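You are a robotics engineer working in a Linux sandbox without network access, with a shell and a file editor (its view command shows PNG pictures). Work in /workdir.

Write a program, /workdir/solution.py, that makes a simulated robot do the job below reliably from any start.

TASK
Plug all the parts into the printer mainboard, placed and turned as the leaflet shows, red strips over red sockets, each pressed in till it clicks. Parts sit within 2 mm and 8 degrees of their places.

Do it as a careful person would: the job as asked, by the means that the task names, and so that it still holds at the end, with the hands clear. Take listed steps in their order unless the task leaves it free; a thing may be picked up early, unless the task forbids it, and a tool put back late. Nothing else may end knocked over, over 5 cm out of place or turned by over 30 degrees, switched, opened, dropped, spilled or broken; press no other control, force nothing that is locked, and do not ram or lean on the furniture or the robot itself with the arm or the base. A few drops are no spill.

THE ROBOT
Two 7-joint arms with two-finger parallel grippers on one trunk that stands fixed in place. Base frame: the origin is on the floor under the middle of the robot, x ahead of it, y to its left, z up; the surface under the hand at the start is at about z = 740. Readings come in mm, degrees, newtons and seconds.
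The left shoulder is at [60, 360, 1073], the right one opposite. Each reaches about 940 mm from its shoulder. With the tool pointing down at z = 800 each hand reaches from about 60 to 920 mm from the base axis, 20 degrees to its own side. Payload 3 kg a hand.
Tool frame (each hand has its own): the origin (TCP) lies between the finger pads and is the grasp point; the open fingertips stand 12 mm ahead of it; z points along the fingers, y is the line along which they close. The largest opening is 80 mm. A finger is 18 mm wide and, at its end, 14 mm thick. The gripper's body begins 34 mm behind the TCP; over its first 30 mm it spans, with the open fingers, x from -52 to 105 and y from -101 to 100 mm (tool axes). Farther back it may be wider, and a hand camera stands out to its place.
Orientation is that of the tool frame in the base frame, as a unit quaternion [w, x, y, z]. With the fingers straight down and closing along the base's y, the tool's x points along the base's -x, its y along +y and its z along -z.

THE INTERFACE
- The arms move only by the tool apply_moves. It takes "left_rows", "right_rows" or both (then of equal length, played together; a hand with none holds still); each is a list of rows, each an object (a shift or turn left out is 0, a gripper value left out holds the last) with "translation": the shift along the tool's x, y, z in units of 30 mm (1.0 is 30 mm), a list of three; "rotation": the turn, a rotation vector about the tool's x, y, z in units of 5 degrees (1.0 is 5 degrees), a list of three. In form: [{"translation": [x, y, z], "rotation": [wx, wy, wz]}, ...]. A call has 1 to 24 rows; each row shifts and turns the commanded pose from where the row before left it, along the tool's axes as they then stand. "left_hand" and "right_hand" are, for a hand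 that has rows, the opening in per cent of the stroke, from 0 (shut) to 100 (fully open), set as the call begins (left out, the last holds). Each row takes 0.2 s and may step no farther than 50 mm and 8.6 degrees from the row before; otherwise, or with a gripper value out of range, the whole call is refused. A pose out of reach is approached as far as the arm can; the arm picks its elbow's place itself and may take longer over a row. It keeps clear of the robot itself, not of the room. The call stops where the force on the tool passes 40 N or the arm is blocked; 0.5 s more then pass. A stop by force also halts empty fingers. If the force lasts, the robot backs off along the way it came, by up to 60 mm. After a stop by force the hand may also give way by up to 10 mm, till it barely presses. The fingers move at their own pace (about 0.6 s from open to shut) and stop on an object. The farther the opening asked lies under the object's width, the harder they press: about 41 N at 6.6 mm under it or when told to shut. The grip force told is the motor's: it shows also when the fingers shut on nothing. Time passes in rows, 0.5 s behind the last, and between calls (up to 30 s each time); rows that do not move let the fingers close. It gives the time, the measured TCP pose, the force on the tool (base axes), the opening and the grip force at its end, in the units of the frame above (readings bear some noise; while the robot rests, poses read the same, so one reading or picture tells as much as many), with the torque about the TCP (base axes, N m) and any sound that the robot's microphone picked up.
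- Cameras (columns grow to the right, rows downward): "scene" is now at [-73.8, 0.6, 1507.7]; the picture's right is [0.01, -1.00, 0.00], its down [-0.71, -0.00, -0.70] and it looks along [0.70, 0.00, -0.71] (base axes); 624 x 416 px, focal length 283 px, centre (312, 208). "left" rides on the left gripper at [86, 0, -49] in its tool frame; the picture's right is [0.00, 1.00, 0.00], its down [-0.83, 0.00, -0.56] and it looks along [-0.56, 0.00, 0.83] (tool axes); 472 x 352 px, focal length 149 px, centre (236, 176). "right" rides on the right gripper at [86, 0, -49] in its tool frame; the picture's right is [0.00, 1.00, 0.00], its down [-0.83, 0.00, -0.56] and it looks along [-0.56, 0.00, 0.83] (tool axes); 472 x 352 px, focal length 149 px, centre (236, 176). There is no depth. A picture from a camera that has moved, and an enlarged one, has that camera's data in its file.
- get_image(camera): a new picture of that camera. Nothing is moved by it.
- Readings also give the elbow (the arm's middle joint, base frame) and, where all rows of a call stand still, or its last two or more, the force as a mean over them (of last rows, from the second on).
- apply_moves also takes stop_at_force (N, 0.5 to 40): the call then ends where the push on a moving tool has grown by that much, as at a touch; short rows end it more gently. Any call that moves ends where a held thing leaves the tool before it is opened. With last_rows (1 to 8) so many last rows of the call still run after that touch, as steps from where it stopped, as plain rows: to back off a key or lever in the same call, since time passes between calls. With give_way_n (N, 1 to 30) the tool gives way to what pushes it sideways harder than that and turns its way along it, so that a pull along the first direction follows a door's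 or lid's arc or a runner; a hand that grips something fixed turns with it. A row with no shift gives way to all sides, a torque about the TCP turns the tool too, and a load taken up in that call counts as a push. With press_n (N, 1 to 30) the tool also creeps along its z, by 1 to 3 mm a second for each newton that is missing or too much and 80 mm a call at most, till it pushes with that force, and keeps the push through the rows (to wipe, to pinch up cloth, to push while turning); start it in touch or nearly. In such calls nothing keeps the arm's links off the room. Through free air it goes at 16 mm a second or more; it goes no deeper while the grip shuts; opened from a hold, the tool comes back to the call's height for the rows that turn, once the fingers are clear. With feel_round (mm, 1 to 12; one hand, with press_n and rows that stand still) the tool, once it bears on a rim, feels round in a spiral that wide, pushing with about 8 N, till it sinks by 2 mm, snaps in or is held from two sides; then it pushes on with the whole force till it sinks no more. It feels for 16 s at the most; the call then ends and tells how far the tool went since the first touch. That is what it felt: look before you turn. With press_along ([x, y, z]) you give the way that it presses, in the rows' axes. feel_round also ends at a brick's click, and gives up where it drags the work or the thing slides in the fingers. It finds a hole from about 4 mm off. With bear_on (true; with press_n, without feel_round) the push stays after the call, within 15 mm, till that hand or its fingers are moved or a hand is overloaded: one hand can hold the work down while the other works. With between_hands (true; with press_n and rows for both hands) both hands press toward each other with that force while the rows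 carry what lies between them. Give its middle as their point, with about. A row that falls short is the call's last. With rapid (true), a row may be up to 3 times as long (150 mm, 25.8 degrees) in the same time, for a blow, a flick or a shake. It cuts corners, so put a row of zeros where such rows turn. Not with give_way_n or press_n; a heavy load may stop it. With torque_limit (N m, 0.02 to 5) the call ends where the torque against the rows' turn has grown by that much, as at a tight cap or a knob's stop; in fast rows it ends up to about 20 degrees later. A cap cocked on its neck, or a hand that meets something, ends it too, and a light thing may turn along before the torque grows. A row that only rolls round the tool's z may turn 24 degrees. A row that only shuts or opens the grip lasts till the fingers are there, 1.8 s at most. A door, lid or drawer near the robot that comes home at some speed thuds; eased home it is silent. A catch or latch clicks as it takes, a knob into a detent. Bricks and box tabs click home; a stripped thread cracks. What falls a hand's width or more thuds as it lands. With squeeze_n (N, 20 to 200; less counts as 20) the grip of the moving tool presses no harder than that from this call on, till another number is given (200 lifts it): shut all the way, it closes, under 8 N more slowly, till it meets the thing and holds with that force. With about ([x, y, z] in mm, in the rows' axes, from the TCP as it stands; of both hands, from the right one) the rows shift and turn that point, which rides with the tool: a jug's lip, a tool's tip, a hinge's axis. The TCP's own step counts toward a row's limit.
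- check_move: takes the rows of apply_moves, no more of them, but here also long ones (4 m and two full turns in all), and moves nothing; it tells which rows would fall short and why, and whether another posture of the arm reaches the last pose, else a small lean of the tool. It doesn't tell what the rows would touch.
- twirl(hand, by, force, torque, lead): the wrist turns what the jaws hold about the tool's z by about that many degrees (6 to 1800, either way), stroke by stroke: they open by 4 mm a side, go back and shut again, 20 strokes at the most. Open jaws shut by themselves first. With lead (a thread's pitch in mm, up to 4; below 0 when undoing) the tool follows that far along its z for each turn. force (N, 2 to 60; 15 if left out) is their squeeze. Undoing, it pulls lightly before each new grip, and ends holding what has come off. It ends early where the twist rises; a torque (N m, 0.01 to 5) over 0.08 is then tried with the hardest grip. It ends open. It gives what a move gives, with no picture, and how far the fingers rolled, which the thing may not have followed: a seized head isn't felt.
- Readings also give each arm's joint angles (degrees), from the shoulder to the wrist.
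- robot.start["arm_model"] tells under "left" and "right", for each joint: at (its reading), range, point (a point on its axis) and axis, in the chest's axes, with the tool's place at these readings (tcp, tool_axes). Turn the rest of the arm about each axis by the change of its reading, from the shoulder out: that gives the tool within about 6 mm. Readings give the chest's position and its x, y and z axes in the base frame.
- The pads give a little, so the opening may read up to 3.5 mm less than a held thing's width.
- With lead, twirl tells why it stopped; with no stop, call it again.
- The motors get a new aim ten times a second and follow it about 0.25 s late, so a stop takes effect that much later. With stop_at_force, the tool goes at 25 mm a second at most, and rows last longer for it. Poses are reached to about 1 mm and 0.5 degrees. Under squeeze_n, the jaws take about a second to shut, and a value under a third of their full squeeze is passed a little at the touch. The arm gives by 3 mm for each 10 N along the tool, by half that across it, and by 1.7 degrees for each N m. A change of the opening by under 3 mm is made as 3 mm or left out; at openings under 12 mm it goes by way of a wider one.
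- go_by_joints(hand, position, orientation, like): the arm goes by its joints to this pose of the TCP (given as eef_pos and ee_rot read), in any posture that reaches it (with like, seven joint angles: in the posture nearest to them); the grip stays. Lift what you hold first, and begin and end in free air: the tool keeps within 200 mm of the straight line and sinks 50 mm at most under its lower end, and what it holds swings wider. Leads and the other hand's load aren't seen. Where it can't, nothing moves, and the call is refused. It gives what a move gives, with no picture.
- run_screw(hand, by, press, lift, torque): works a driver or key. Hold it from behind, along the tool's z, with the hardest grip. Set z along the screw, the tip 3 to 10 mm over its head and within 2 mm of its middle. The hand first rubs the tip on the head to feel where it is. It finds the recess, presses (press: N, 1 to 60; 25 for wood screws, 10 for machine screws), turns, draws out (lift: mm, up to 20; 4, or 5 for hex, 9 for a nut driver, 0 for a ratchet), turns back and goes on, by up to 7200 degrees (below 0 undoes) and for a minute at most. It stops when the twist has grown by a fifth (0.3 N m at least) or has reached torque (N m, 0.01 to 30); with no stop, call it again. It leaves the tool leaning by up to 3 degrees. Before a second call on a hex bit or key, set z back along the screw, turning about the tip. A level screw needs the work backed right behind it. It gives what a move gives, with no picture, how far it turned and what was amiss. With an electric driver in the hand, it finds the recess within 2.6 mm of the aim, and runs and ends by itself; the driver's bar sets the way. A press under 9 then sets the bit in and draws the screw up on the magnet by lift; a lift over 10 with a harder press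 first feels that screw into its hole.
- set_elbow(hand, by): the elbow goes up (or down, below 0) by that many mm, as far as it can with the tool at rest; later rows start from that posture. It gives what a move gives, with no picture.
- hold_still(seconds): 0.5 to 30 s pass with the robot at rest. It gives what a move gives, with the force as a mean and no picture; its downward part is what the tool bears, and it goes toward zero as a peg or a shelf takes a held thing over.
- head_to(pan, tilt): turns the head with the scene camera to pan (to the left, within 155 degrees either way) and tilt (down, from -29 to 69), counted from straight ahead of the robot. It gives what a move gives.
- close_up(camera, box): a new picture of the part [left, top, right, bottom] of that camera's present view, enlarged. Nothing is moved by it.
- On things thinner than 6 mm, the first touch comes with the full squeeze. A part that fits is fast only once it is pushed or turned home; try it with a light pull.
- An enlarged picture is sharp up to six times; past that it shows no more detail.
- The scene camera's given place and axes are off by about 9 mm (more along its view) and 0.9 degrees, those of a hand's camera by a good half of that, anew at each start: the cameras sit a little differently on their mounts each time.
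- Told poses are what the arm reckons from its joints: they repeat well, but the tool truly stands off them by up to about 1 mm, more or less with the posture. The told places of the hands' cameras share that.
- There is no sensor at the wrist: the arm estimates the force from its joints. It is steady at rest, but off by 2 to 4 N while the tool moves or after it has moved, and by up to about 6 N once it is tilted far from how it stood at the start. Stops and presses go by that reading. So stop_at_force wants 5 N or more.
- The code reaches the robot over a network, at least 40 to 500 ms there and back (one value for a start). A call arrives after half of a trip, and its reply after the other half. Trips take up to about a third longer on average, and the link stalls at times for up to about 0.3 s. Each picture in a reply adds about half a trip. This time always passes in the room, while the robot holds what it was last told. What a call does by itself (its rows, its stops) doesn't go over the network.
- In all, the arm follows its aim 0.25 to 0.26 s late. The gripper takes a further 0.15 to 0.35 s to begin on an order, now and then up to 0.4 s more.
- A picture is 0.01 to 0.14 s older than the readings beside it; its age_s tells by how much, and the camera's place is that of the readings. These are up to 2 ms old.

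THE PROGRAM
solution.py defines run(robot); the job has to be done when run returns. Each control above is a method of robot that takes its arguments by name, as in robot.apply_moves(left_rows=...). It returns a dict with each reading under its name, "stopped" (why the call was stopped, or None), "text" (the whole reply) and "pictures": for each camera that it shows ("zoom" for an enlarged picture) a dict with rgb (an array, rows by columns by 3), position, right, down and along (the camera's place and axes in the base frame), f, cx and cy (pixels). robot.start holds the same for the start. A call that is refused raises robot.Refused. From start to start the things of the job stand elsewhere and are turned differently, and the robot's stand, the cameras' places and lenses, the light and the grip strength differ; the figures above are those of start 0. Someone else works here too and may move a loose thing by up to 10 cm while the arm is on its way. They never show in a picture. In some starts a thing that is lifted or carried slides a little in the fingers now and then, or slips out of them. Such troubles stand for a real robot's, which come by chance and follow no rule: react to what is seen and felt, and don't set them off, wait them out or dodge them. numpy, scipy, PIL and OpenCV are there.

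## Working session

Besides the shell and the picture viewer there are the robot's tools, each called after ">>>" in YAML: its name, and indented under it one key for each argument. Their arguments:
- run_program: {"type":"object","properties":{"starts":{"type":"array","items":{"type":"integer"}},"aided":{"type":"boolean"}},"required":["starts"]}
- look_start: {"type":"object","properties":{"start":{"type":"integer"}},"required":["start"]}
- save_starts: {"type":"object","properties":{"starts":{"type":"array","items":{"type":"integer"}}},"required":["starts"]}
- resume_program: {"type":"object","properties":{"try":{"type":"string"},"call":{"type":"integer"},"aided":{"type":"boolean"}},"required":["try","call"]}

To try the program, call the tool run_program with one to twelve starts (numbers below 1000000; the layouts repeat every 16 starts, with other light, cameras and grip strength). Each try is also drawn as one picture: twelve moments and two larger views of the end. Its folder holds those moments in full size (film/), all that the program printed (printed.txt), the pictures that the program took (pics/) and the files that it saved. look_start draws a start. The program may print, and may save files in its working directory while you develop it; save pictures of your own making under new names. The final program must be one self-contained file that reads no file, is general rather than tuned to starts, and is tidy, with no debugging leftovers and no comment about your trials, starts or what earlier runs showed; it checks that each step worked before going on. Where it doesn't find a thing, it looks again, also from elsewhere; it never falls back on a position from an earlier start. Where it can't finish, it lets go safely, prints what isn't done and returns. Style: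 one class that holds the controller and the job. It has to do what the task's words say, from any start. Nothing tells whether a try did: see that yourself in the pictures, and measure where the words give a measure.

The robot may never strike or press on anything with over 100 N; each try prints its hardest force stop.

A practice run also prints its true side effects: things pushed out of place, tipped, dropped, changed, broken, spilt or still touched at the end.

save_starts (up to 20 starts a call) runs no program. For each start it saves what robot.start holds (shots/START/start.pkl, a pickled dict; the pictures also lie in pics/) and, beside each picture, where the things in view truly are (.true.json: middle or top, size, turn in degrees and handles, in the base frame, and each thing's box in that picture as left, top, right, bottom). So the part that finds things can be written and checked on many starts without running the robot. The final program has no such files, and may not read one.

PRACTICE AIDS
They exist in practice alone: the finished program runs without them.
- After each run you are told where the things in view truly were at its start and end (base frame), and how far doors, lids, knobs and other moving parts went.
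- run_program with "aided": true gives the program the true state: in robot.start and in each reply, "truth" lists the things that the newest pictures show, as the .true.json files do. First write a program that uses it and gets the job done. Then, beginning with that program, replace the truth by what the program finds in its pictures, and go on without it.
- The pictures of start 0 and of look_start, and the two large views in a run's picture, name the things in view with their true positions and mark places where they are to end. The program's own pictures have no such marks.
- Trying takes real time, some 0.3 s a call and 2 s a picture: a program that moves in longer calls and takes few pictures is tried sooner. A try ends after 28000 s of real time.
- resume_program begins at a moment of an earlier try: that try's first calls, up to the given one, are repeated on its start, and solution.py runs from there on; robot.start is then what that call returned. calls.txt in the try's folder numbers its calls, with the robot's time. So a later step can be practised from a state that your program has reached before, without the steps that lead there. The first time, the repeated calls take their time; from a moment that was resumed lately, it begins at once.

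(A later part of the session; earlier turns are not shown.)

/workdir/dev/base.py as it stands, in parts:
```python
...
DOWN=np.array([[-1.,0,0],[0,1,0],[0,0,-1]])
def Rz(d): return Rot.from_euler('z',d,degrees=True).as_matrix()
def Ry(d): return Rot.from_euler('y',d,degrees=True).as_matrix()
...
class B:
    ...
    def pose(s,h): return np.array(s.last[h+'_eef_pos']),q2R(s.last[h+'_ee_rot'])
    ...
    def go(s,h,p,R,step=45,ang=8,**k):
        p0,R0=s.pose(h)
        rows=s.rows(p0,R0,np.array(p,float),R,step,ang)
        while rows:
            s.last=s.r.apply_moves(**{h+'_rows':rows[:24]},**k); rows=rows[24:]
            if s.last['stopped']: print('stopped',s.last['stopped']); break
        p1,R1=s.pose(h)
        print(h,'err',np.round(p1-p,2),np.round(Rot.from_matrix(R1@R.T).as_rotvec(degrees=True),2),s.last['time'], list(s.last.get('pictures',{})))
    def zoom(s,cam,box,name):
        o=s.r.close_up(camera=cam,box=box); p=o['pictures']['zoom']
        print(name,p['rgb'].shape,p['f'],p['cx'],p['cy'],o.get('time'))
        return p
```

>>> run_program:
  starts: [1]
  aided: true

```text
start 1: the program ran to its end; ended at 10 s after 15 calls; force stops 0; side effects: none; picture: runs/003_start1/film.png
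truly, at the start (base frame, mm): printer mainboard middle [600.0, 50.0, 752.0], turned -90.0 degrees; stepper driver middle [721.0, 103.0, 747.0], turned 90.0 degrees; stepper driver middle [663.0, -190.0, 757.0], turned 90.0 degrees; stepper driver middle [486.0, -58.0, 747.0], turned 129.0 degrees; stepper driver middle [712.0, -37.0, 747.0], turned 125.0 degrees; stepper driver middle [587.0, -190.0, 757.0], turned -90.0 degrees; wireless module middle [652.0, -365.0, 747.0], turned 40.0 degrees; heater relay middle [759.0, 357.0, 748.0], turned -156.0 degrees; memory card middle [585.0, 228.0, 760.0], turned -90.0 degrees; terminal block middle [735.0, 172.0, 746.0], turned -101.0 degrees; terminal block middle [721.0, 439.0, 746.0], turned -87.0 degrees; blade fuse middle [487.0, 158.0, 742.0], turned 174.0 degrees; blade fuse middle [465.0, 477.0, 742.0], turned 3.0 degrees; driver tray middle [625.0, -190.0, 746.0], turned -90.0 degrees; fuse tray middle [625.0, 290.0, 748.0], turned -90.0 degrees; leaflet middle [886.0, 72.0, 873.0], turned -84.0 degrees
truly, at the end (base frame, mm): printer mainboard middle [600.0, 50.0, 752.0], turned -90.0 degrees; stepper driver middle [721.0, 103.0, 747.0], turned 90.0 degrees; stepper driver middle [663.0, -190.0, 757.0], turned 90.0 degrees; stepper driver middle [486.0, -58.0, 747.0], turned 129.0 degrees; stepper driver middle [712.0, -37.0, 747.0], turned 125.0 degrees; stepper driver middle [587.0, -190.0, 757.0], turned -90.0 degrees; wireless module middle [652.0, -365.0, 747.0], turned 40.0 degrees; heater relay middle [759.0, 357.0, 748.0], turned -156.0 degrees; memory card middle [585.0, 228.0, 760.0], turned -90.0 degrees; terminal block middle [735.0, 172.0, 746.0], turned -101.0 degrees; terminal block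 middle [721.0, 439.0, 746.0], turned -87.0 degrees; blade fuse middle [487.0, 158.0, 742.0], turned 174.0 degrees; blade fuse middle [627.0, 321.0, 756.0], turned -90.0 degrees; blade fuse middle [465.0, 477.0, 742.0], turned 3.0 degrees; driver tray middle [625.0, -190.0, 746.0], turned -90.0 degrees; fuse tray middle [625.0, 290.0, 748.0], turned -90.0 degrees
5.20 times; it has an f, cx and cy of its own
dict_keys(['stopped', 'text', '5.20 times; it has an f, cx and cy of its own', 'truth', 'pictures'])
3.67 times; it has an f, cx and cy of its own
left err [-0.4  0.  -0.2] [-0.23 -0.11  0.  ] 2.1 []
time: 2.1
left_eef_pos: [559.6, 400.0, 1079.8]
left_ee_rot: [0.001, 0.0, 1.0, -0.002]
left_wrist_force: [-1.5, -0.3, 1.0]
left_wrist_torque: [-0.02, -0.2, -0.14]
left_grip_width: 80.0
left_grasp_force: 0.1
left_joint angles: [-2.1, -8.3, -2.5, 126.8, -0.2, 61.3, -4.4]
left_elbow: [96.0, 364.8, 1398.0]
right_eef_pos: [644.8, -194.8, 1062.2]
right_ee_rot: [-0.001, -0.001, 1.0, 0.0]
right_wrist_force: [-0.1, 0.8, -2.5]
right_wrist_torque: [-0.02, -0.1, 0.03]
right_grip_width: 80.0
right_grasp_force: 0.1
right_joint angles: [11.7, 10.7, 4.4, 106.1, -0.9, 63.3, 16.3]
right_elbow: [195.0, -325.9, 1368.2]
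left joints allow a turn about the tool's z of: [200.0, -120.0]
chest position: [0.1, -0.0, 1072.9]
chest axes: [[1.0, 0.0, -0.0001], [0.0, 1.0, 0.0001], [0.0001, -0.0001, 1.0]]
head pan, tilt: [9.4, 49.0]
right err [ 0.4  0.9 -0.1] [-0.11 -0.13 -0.03] 4.1 []
time: 4.1
left_eef_pos: [559.8, 400.2, 1079.9]
left_ee_rot: [0.0, -0.001, 1.0, 0.0]
left_wrist_force: [-1.8, -0.7, 1.4]
left_wrist_torque: [0.05, -0.03, -0.03]
left_grip_width: 80.0
left_grasp_force: 0.0
left_joint angles: [-2.0, -8.2, -2.4, 126.7, -0.4, 61.5, -4.2]
left_elbow: [96.0, 364.8, 1398.0]
right_eef_pos: [680.4, 60.9, 999.9]
right_ee_rot: [0.26, 0.0, 0.966, -0.001]
right_wrist_force: [0.0, 0.2, -2.4]
right_wrist_torque: [-0.03, -0.21, 0.18]
right_grip_width: 80.0
right_grasp_force: 0.0
right_joint angles: [35.3, 29.4, 0.7, 95.4, -32.2, 34.4, 59.3]
right_elbow: [244.8, -227.9, 1307.8]
right joints allow a turn about the tool's z of: [110.0, -280.0]
chest position: [0.1, 0.5, 1072.9]
chest axes: [[1.0, 0.0002, -0.0001], [-0.0002, 1.0, -0.0002], [0.0001, 0.0002, 1.0]]
head pan, tilt: [9.4, 49.0]
taken
l (352, 472, 3) 258.9 236.0 203.8 None
l (352, 472, 3) 517.7 0.0 405.1 None
l (352, 472, 3) 517.7 472.0 405.1 None
l (352, 472, 3) 517.7 0.0 127.4 None
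l (352, 472, 3) 517.7 472.0 127.4 None
right err [0.1 0.7 1.4] [ 0.27 -0.04  0.17] 8.2 []
l (352, 472, 3) 258.9 236.0 203.8 None
l (352, 472, 3) 517.7 0.0 266.2 None
l (352, 472, 3) 517.7 472.0 266.2 None
```

```bash
cd /workdir; ls -R runs/003_start1; cat runs/003_start1/calls.txt
```

```text
runs/003_start1:
calls.txt
film
film.png
pics
printed.txt
solution.py

runs/003_start1/film:
00_0s.png
01_0s.png
02_0s.png
03_5s.png
04_5s.png
05_5s.png
06_5s.png
07_5s.png
08_5s.png
09_10s.png
10_10s.png
11_10s.png

runs/003_start1/pics:
000_left.json
000_left.png
000_right.json
000_right.png
000_scene.json
000_scene.png
001_zoom.json
001_zoom.png
002_zoom.json
002_zoom.png
005_right.json
005_right.png
006_zoom.json
006_zoom.png
007_zoom.json
007_zoom.png
008_zoom.json
008_zoom.png
010_zoom.json
010_zoom.png
011_zoom.json
011_zoom.png
013_right.json
013_right.png
014_zoom.json
014_zoom.png
015_zoom.json
015_zoom.png
016_zoom.json
016_zoom.png
1 0.1 s close_up
2 0.4 s close_up
3 2.1 s apply_moves
4 4.1 s apply_moves
5 4.3 s get_image
6 4.6 s close_up
7 4.9 s close_up
8 5.3 s close_up
9 5.6 s close_up
10 5.9 s close_up
11 8.2 s apply_moves
12 8.4 s get_image
13 8.7 s close_up
14 9.2 s close_up
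15 9.6 s close_up
```

View /workdir/runs/003_start1/film.png

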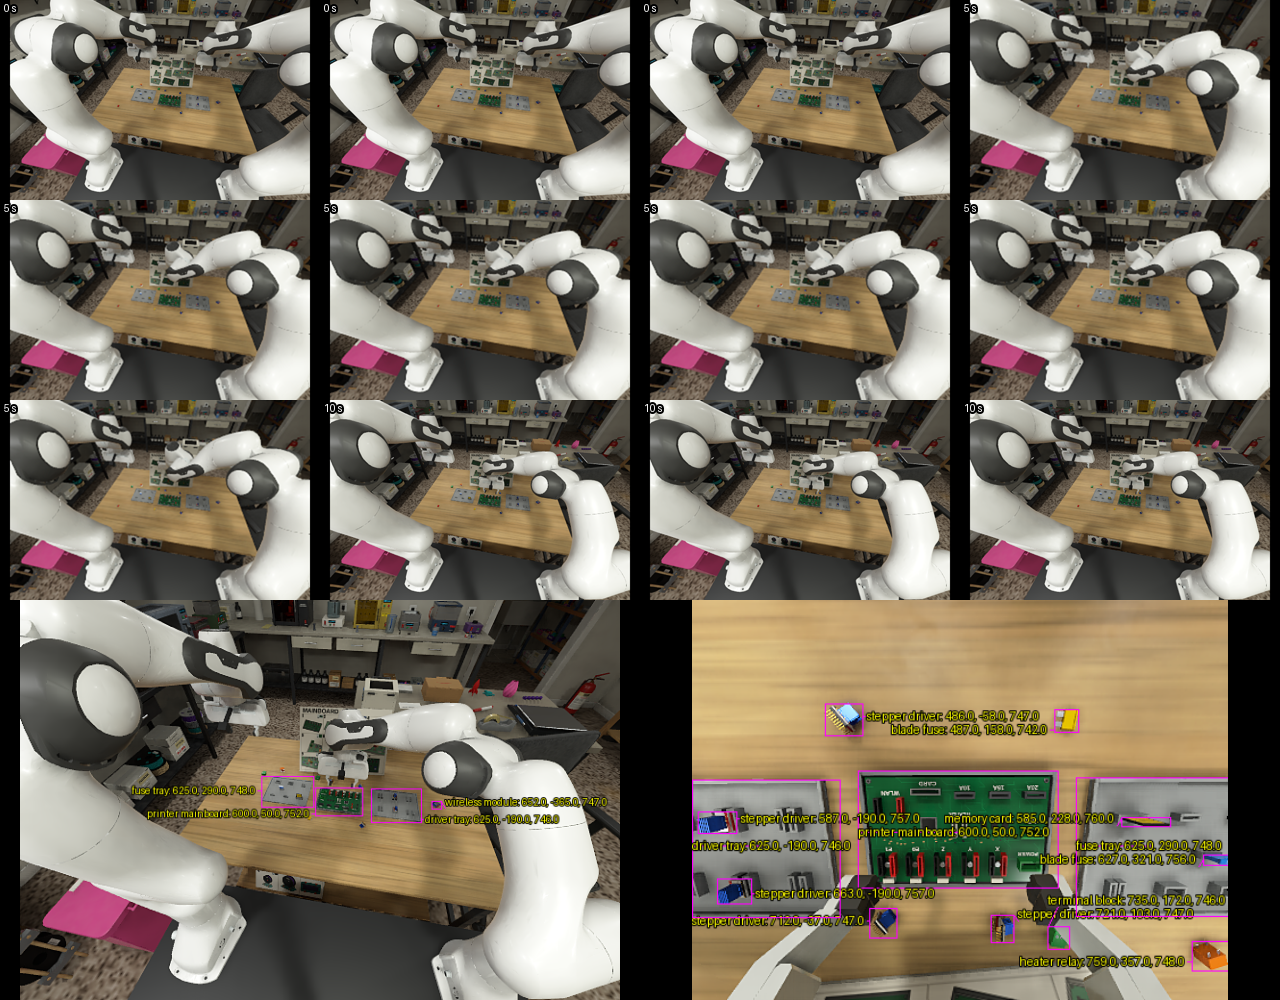

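```bash
cd /workdir; cat > dev/mont.py <<'E'
import sys,cv2,numpy as np
# usage: mont.py out cols scale rot files...
out,cols,sc,rot=sys.argv[1],int(sys.argv[2]),float(sys.argv[3]),int(sys.argv[4])
ims=[cv2.imread(f) for f in sys.argv[5:]]
ims=[cv2.resize(i,None,fx=sc,fy=sc,interpolation=cv2.INTER_CUBIC if sc>1 else cv2.INTER_AREA) for i in ims]
if rot: ims=[np.ascontiguousarray(i[::-1,::-1]) for i in ims]
H=max(i.shape[0] for i in ims);W=max(i.shape[1] for i in ims)
rows=(len(ims)+cols-1)//cols
M=np.zeros((rows*H,cols*W,3),np.uint8)
for k,i in enumerate(ims): M[k//cols*H:k//cols*H+i.shape[0],k%cols*W:k%cols*W+i.shape[1]]=i
cv2.imwrite(out,M)
E
cd runs/003_start1/pics; python3 /workdir/dev/mont.py /tmp/a.png 1 2 0 001_zoom.png; python3 /workdir/dev/mont.py /tmp/b.png 2 1.5 1 007_zoom.png 008_zoom.png 010_zoom.png 011_zoom.png;  python3 /workdir/dev/mont.py /tmp/c.png 2 1.5 1 015_zoom.png 016_zoom.png 005_right.png 006_zoom.png
```

```text
(no output)
```

View /tmp/a.png

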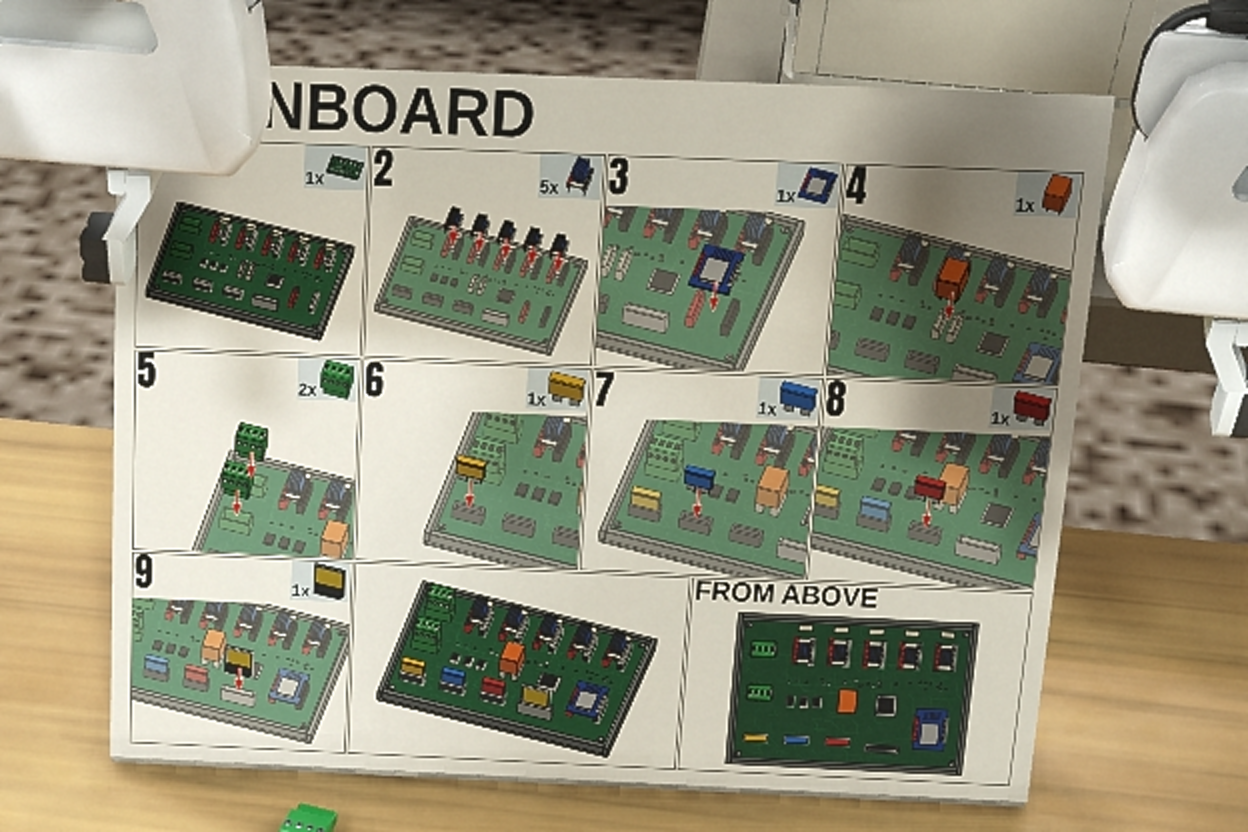

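View /tmp/c.png

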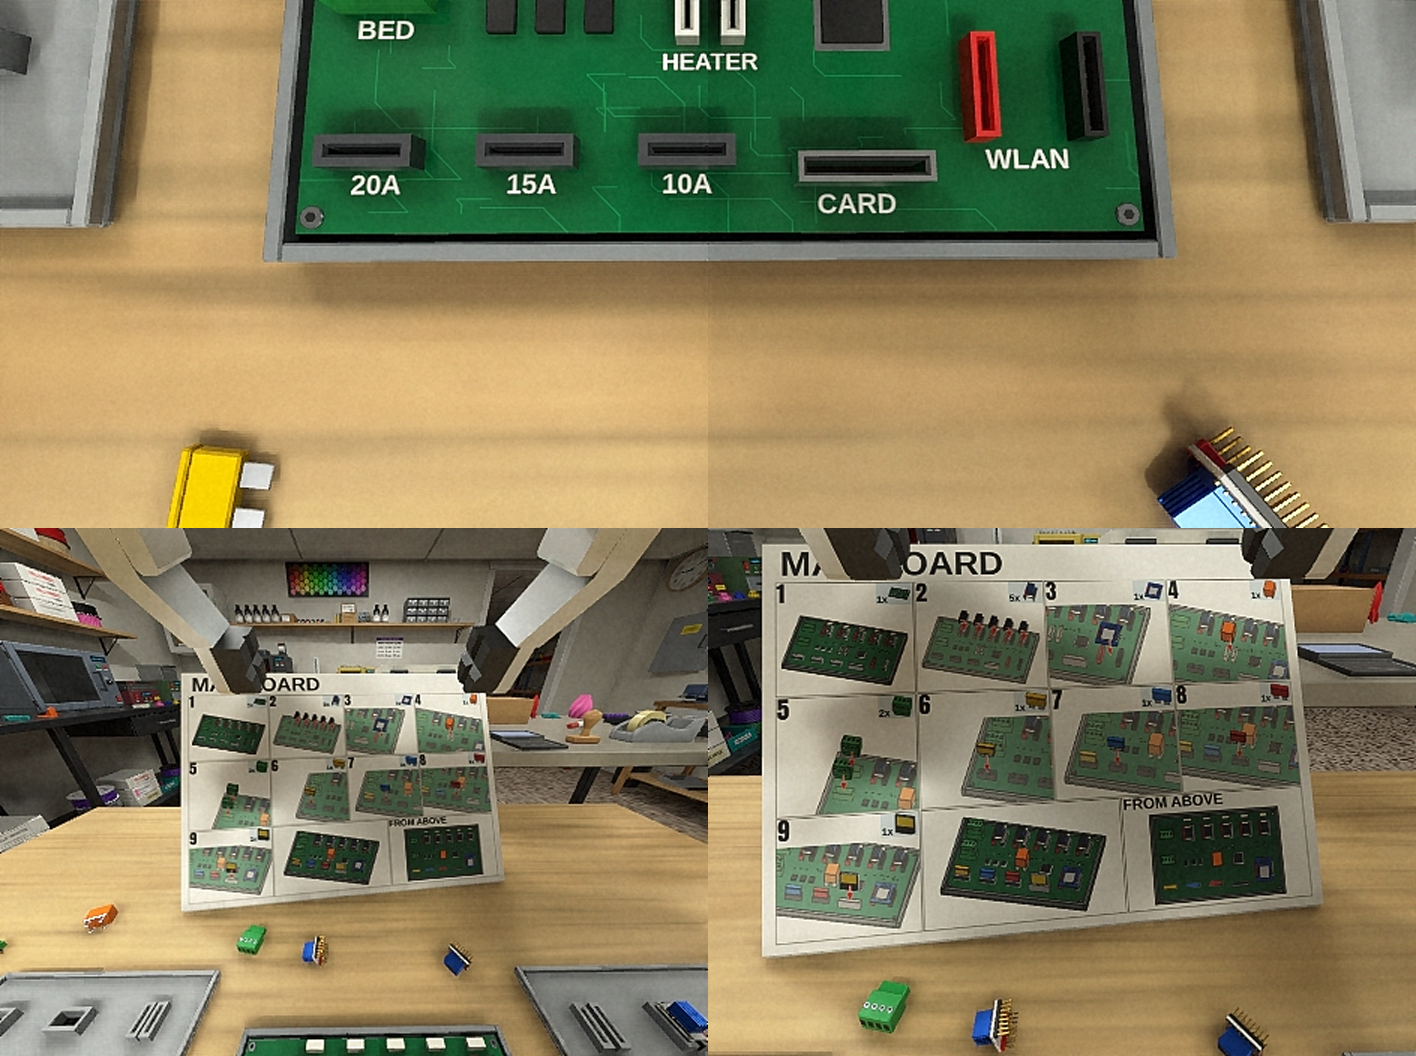

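```bash
cd /workdir; cat >> dev/base.py <<'E'
    def cam(s,h):
        p,R=s.pose(h)
        return p+R@np.array([86,0,-49.]), R@np.array([[0,1,0],[-.8275,0,-.5614],[-.5614,0,.8275]]).T
    def look(s,h,P,size,name='z'):
        c,A=s.cam(h); v=A.T@(np.array(P,float)-c)
        u=149.2*v[:2]/v[2]+[236,176]; w=max(149.2*size/v[2],472/6)/2; hh=w*352/472
        u=np.clip(u,[w,hh],[472-w,352-hh])
        return s.zoom(h,[float(x) for x in (u[0]-w,u[1]-hh,u[0]+w,u[1]+hh)],name)
    def view(s,h,P,dist,tilt=0,yaw=0):
        # camera at dist from P, tool tilted about its y
        R=Rz(yaw)@Ry(tilt)@DOWN
        c=np.array(P,float)-dist*(R@np.array([-.5614,0,.8275]))
        s.go(h,c-R@np.array([86,0,-49.]),R)
E
cat dev/base.py > solution.py; cat >> solution.py <<'E'
def run(robot):
    b=B(robot)
    b.go('left',[560,400,1080],DOWN)
    b.go('right',[640,50,1000],DOWN)
    b.go('right',[720,40,880],Ry(-35)@DOWN)
    robot.get_image(camera='right')
    for P in ([850,-50,785],[850,70,785],[850,200,785],[870,200,860],[870,100,860],[890,-10,930],[890,-90,930],[890,100,930]):
        b.look('right',P,140)
    b.go('right',[640,50,900],DOWN)
    b.view('right',[600,50,750],170,tilt=34)
    robot.get_image(camera='right')
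    b.look('right',[600,50,750],220)
    for x in (630,570):
        for y in (110,50,-10):
            b.look('right',[x,y,750],80)
    b.view('right',[600,50,750],140,tilt=0)
    for x in (630,570):
        for y in (110,50,-10):
            b.look('right',[x,y,750],80)
E
```

```text
(no output)
```

>>> run_program:
  starts: [1]
  aided: true

```text
start 1: the program ran to its end; ended at 20 s after 29 calls; force stops 0; side effects: none; picture: runs/004_start1/film.png
truly, at the start (base frame, mm): printer mainboard middle [600.0, 50.0, 752.0], turned -90.0 degrees; stepper driver middle [721.0, 103.0, 747.0], turned 90.0 degrees; stepper driver middle [663.0, -190.0, 757.0], turned 90.0 degrees; stepper driver middle [486.0, -58.0, 747.0], turned 129.0 degrees; stepper driver middle [712.0, -37.0, 747.0], turned 125.0 degrees; stepper driver middle [587.0, -190.0, 757.0], turned -90.0 degrees; wireless module middle [652.0, -365.0, 747.0], turned 40.0 degrees; heater relay middle [759.0, 357.0, 748.0], turned -156.0 degrees; memory card middle [585.0, 228.0, 760.0], turned -90.0 degrees; terminal block middle [735.0, 172.0, 746.0], turned -101.0 degrees; terminal block middle [721.0, 439.0, 746.0], turned -87.0 degrees; blade fuse middle [487.0, 158.0, 742.0], turned 174.0 degrees; blade fuse middle [465.0, 477.0, 742.0], turned 3.0 degrees; driver tray middle [625.0, -190.0, 746.0], turned -90.0 degrees; fuse tray middle [625.0, 290.0, 748.0], turned -90.0 degrees; leaflet middle [886.0, 72.0, 873.0], turned -84.0 degrees
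truly, at the end (base frame, mm): printer mainboard middle [600.0, 50.0, 752.0], turned -90.0 degrees; stepper driver middle [721.0, 103.0, 747.0], turned 90.0 degrees; stepper driver middle [663.0, -190.0, 757.0], turned 90.0 degrees; stepper driver middle [486.0, -58.0, 747.0], turned 129.0 degrees; stepper driver middle [712.0, -37.0, 747.0], turned 125.0 degrees; stepper driver middle [587.0, -190.0, 757.0], turned -90.0 degrees; wireless module middle [652.0, -365.0, 747.0], turned 40.0 degrees; heater relay middle [759.0, 357.0, 748.0], turned -156.0 degrees; memory card middle [585.0, 228.0, 760.0], turned -90.0 degrees; terminal block middle [735.0, 172.0, 746.0], turned -101.0 degrees; terminal block middle [721.0, 439.0, 746.0], turned -87.0 degrees; blade fuse middle [487.0, 158.0, 742.0], turned 174.0 degrees; blade fuse middle [465.0, 477.0, 742.0], turned 3.0 degrees; fuse tray middle [625.0, 290.0, 748.0], turned -90.0 degrees; driver tray middle [625.0, -190.0, 746.0], turned -90.0 degrees; leaflet middle [886.0, 72.0, 873.0], turned -84.0 degrees
left err [ 0.6 -0.9  0.2] [0. 0. 0.] 2.2 []
right err [-0.4  0.2  0. ] [-0.23  0.11  0.  ] 4.1 []
right err [0.8 0.7 0.5] [ 0.18 -0.02  0.18] 6.0 []
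z (352, 472, 3) 819.7 544.0 174.4 None
z (352, 472, 3) 820.6 139.7 175.2 None
z (352, 472, 3) 822.5 -298.3 176.0 None
z (352, 472, 3) 795.6 -298.9 -84.3 None
z (352, 472, 3) 794.7 37.8 -85.0 None
z (352, 472, 3) 772.2 408.1 -330.3 None
z (352, 472, 3) 771.2 677.8 -330.6 None
z (352, 472, 3) 773.3 37.4 -329.2 None
right err [-0.2 -1.1 -0.7] [-0.11  0.   -0.11] 10.9 []
right err [-1.04  0.5   8.12] [ 0.14 -4.34  0.08] 12.9 []
z (352, 472, 3) 374.5 237.4 188.1 None
z (352, 472, 3) 894.6 -63.6 53.1 None
z (352, 472, 3) 894.5 239.6 53.4 None
z (352, 472, 3) 894.5 543.3 53.4 None
z (352, 472, 3) 894.5 -72.2 359.8 None
z (352, 472, 3) 894.5 239.3 360.4 None
z (352, 472, 3) 894.5 551.1 361.0 None
right err [0.2  0.3  1.05] [ 0.34  0.23 -0.34] 17.4 []
z (352, 472, 3) 894.5 -101.0 40.8 None
z (352, 472, 3) 894.5 239.3 37.8 None
z (352, 472, 3) 894.5 579.9 34.8 None
z (352, 472, 3) 733.3 -112.6 328.9 None
z (352, 472, 3) 732.3 241.6 326.0 None
z (352, 472, 3) 731.9 595.6 322.9 None
```

```bash
cd /workdir/runs/004_start1/pics; ls *.png | tr '\n' ' '; F=($(ls *zoom.png)); python3 /workdir/dev/mont.py /tmp/a.png 3 1.2 1 ${F[2]} ${F[1]} ${F[0]} ${F[3]} ${F[4]} ${F[7]} ${F[5]} ${F[6]} ${F[8]};  python3 /workdir/dev/mont.py /tmp/b.png 3 1.2 1 ${F[@]:9:12}
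```

```text
000_left.png 000_right.png 000_scene.png 005_right.png 006_zoom.png 007_zoom.png 008_zoom.png 009_zoom.png 010_zoom.png 011_zoom.png 012_zoom.png 013_zoom.png 017_right.png 018_zoom.png 019_zoom.png 020_zoom.png 021_zoom.png 022_zoom.png 023_zoom.png 024_zoom.png 026_zoom.png 027_zoom.png 029_zoom.png 030_zoom.png 031_zoom.png 032_zoom.png 
```

View /tmp/a.png

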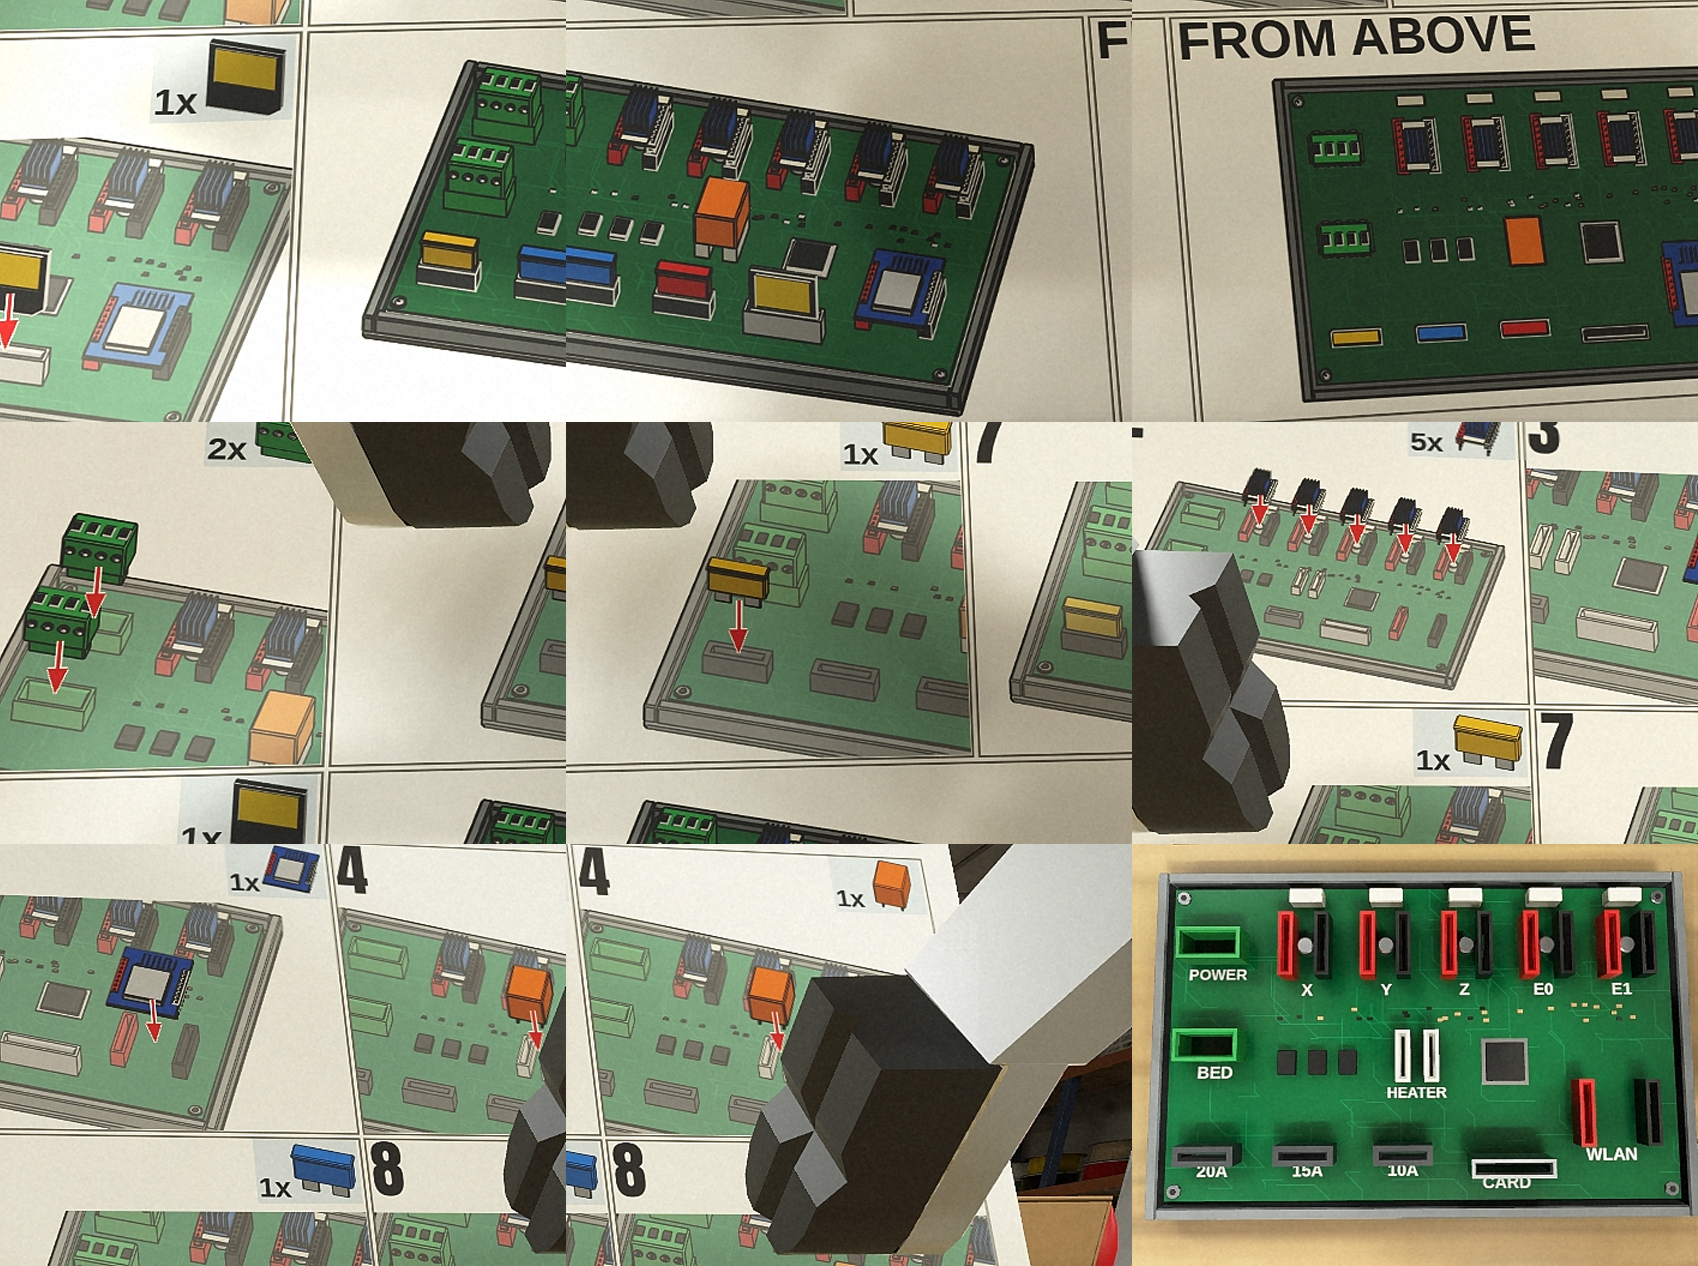

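View /tmp/b.png

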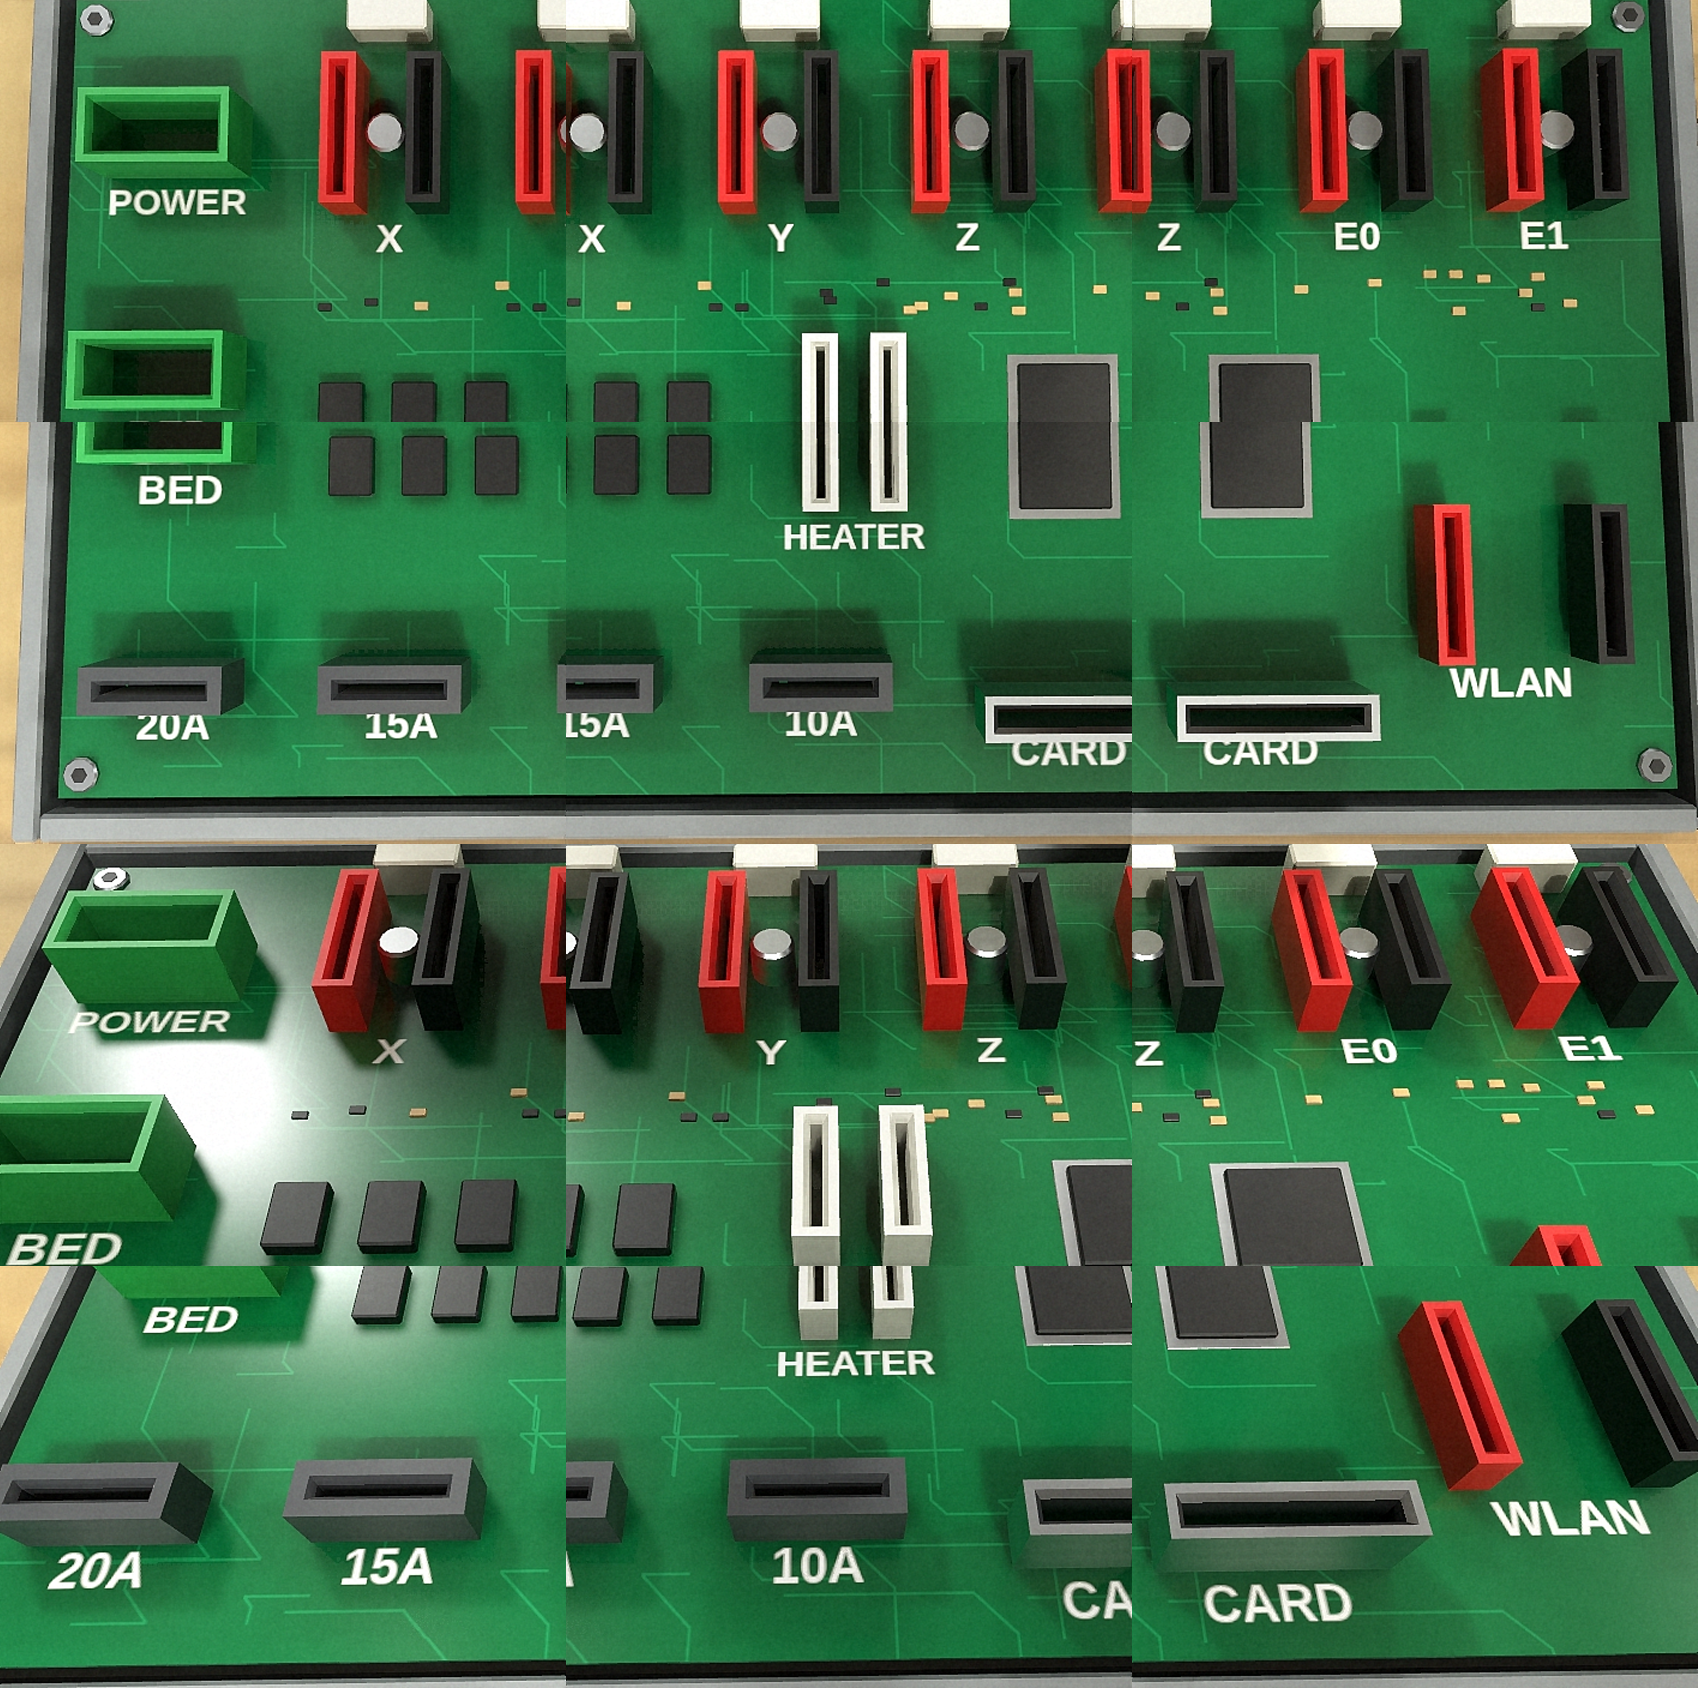

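```bash
cd /workdir; cat dev/base.py > solution.py; cat >> solution.py <<'E'
def run(robot):
    b=B(robot)
    def around(h,P,name,yaws=(-100,-35,35,100),size=50):
        b.go(h,[P[0],P[1],880],DOWN)
        for yaw in yaws:
            b.view(h,P,135,tilt=0,yaw=yaw)
            b.look(h,P,size,name)
        b.go(h,[P[0],P[1],880],DOWN)
    around('right',[486,-58,747],'drv',(-130,-80,-10,40,100,130))
    around('right',[587,-190,757],'drvup',(-90,-30,30,90))
    around('right',[652,-365,747],'wl',(-130,-50,40,120),60)
    around('left',[759,357,748],'relay',(-120,-60,0,60,110))
    around('left',[721,439,746],'term',(-120,-60,0,60,110))
    around('left',[465,477,742],'fuse',(-90,0,90))
    around('left',[585,228,760],'card',(-120,-40,40,120),60)
    around('left',[627,321,756],'fuseup',(-60,0,60))
    b.view('left',[625,290,745],200,tilt=20); b.look('left',[625,290,745],240)
    b.view('right',[625,-190,745],200,tilt=20); b.look('right',[625,-190,745],240)
E
```

```text
(no output)
```

>>> run_program:
  starts: [1]
  aided: true

```text
start 1: the program ran to its end; ended at 152 s after 88 calls; force stops 0; side effects: none; picture: runs/005_start1/film.png
truly, at the start (base frame, mm): printer mainboard middle [600.0, 50.0, 752.0], turned -90.0 degrees; stepper driver middle [721.0, 103.0, 747.0], turned 90.0 degrees; stepper driver middle [663.0, -190.0, 757.0], turned 90.0 degrees; stepper driver middle [486.0, -58.0, 747.0], turned 129.0 degrees; stepper driver middle [712.0, -37.0, 747.0], turned 125.0 degrees; stepper driver middle [587.0, -190.0, 757.0], turned -90.0 degrees; wireless module middle [652.0, -365.0, 747.0], turned 40.0 degrees; heater relay middle [759.0, 357.0, 748.0], turned -156.0 degrees; memory card middle [585.0,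 228.0, 760.0], turned -90.0 degrees; terminal block middle [735.0, 172.0, 746.0], turned -101.0 degrees; terminal block middle [721.0, 439.0, 746.0], turned -87.0 degrees; blade fuse middle [487.0, 158.0, 742.0], turned 174.0 degrees; blade fuse middle [465.0, 477.0, 742.0], turned 3.0 degrees; driver tray middle [625.0, -190.0, 746.0], turned -90.0 degrees; fuse tray middle [625.0, 290.0, 748.0], turned -90.0 degrees; leaflet middle [886.0, 72.0, 873.0], turned -84.0 degrees
truly, at the end (base frame, mm): printer mainboard middle [600.0, 50.0, 752.0], turned -90.0 degrees; stepper driver middle [721.0, 103.0, 747.0], turned 90.0 degrees; stepper driver middle [663.0, -190.0, 757.0], turned 90.0 degrees; stepper driver middle [486.0, -58.0, 747.0], turned 129.0 degrees; stepper driver middle [712.0, -37.0, 747.0], turned 125.0 degrees; stepper driver middle [587.0, -190.0, 757.0], turned -90.0 degrees; wireless module middle [652.0, -365.0, 747.0], turned 40.0 degrees; heater relay middle [759.0, 357.0, 748.0], turned -156.0 degrees; terminal block middle [735.0, 172.0, 746.0], turned -101.0 degrees; terminal block middle [721.0, 439.0, 746.0], turned -87.0 degrees; blade fuse middle [487.0, 158.0, 742.0], turned 174.0 degrees; blade fuse middle [465.0, 477.0, 742.0], turned 3.0 degrees; fuse tray middle [625.0, 290.0, 748.0], turned -90.0 degrees; driver tray middle [625.0, -190.0, 746.0], turned -90.0 degrees; leaflet middle [886.0, 72.0, 873.0], turned -84.0 degrees
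2, 3) 894.6 238.1 177.8 None
left err [-0.01  0.1   0.09] [ 0.34  0.   -0.11] 70.7 []
relay (352, 472, 3) 894.5 239.3 176.3 None
left err [ 0.19 -0.34  0.09] [-0.04 -0.16 -0.16] 73.3 []
relay (352, 472, 3) 894.6 232.7 175.4 None
left err [-0.41  0.1   0.19] [ 0.07  0.09 -0.05] 75.9 []
relay (352, 472, 3) 894.5 238.7 178.7 None
left err [ 0.1  0.7 -1. ] [ 0.   -0.23  0.  ] 79.8 []
left err [ 1.3 -2.1 -0.3] [0.11 0.23 0.  ] 81.7 []
left err [-1.19  1.94  0.39] [-0.11  0.2   0.26] 86.3 []
term (352, 472, 3) 894.5 221.6 172.7 None
left err [-0.41 -0.66  1.69] [-0.16 -0.04 -0.26] 89.0 []
term (352, 472, 3) 894.6 231.5 185.0 None
left err [ 1.19  0.2  -0.21] [ 0.   -0.34  0.23] 91.7 []
term (352, 472, 3) 894.5 236.9 183.5 None
left err [-0.51  0.66 -1.01] [ 0.06 -0.1  -0.16] 94.3 []
term (352, 472, 3) 894.5 241.1 174.5 None
left err [ 0.29 -0.3   0.79] [-0.03  0.16 -0.05] 96.7 []
term (352, 472, 3) 894.5 236.0 176.9 None
left err [-0.3 -0.3 -1.2] [0.   0.23 0.  ] 100.6 []
left err [-0.2  0.5 -0.7] [ 0.   -0.46  0.11] 102.5 []
left err [-0.2  -0.29  0.39] [-0.    0.49 -0.16] 105.6 []
fuse (352, 472, 3) 894.6 231.5 179.0 None
left err [-0.01 -0.4   0.59] [-0.23  0.    0.34] 109.1 []
fuse (352, 472, 3) 894.5 231.2 178.1 None
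left err [0.6  0.59 0.39] [ 0.16 -0.49 -0.16] 112.6 []
fuse (352, 472, 3) 894.5 228.5 181.7 None
left err [ 0.1  0.  -0.2] [ 0.23  0.11 -0.11] 116.0 []
left err [-0.5  0.8  0.4] [-0.23  0.11 -0.34] 118.9 []
left err [ 0.91 -1.16  0.69] [ 0.21 -0.14  0.26] 123.4 []
card (352, 472, 3) 894.6 244.7 180.2 None
left err [-0.62 -0.64 -0.21] [-0.25 -0.03  0.12] 126.5 []
card (352, 472, 3) 894.5 228.5 175.7 None
left err [ 0.08  0.84 -0.31] [ 0.28  0.23 -0.01] 129.7 []
card (352, 472, 3) 894.5 242.6 178.1 None
left err [ 0.11 -0.34  0.29] [-0.31 -0.08 -0.16] 132.9 []
card (352, 472, 3) 894.5 237.5 173.3 None
left err [ 0.1 -0.7 -0.2] [ 0.11  0.   -0.23] 136.9 []
left err [-0.8  0.5  0.2] [ 0.    0.11 -0.11] 138.3 []
left err [ 0.59  0.34 -0.51] [ 0.14 -0.21  0.1 ] 140.6 []
fuseup (352, 472, 3) 894.5 242.3 173.9 None
left err [0.29 0.1  0.69] [0.   0.23 0.34] 143.2 []
fuseup (352, 472, 3) 894.5 236.3 178.7 None
left err [ 0.19  0.06 -0.71] [ 0.06 -0.1   0.  ] 145.8 []
fuseup (352, 472, 3) 894.5 234.5 174.5 None
left err [-0.1 -0.1  1.1] [ 0.   -0.11 -0.57] 148.4 []
left err [-0.25  0.2  -0.66] [0.15 0.15 0.21] 149.8 []
z (352, 472, 3) 392.2 236.9 174.7 None
right err [ 0.55 -0.2   0.44] [-0.53  0.15 -0.37] 151.7 []
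z (352, 472, 3) 393.9 233.8 176.7 None
```

```bash
cd /workdir/runs/005_start1/pics; F=($(ls *zoom.png)); echo ${#F[@]}; python3 /workdir/dev/mont.py /tmp/a.png 4 1 1 ${F[@]:0:16};  python3 /workdir/dev/mont.py /tmp/b.png 4 1 1 ${F[@]:16:20}
```

```text
36
```

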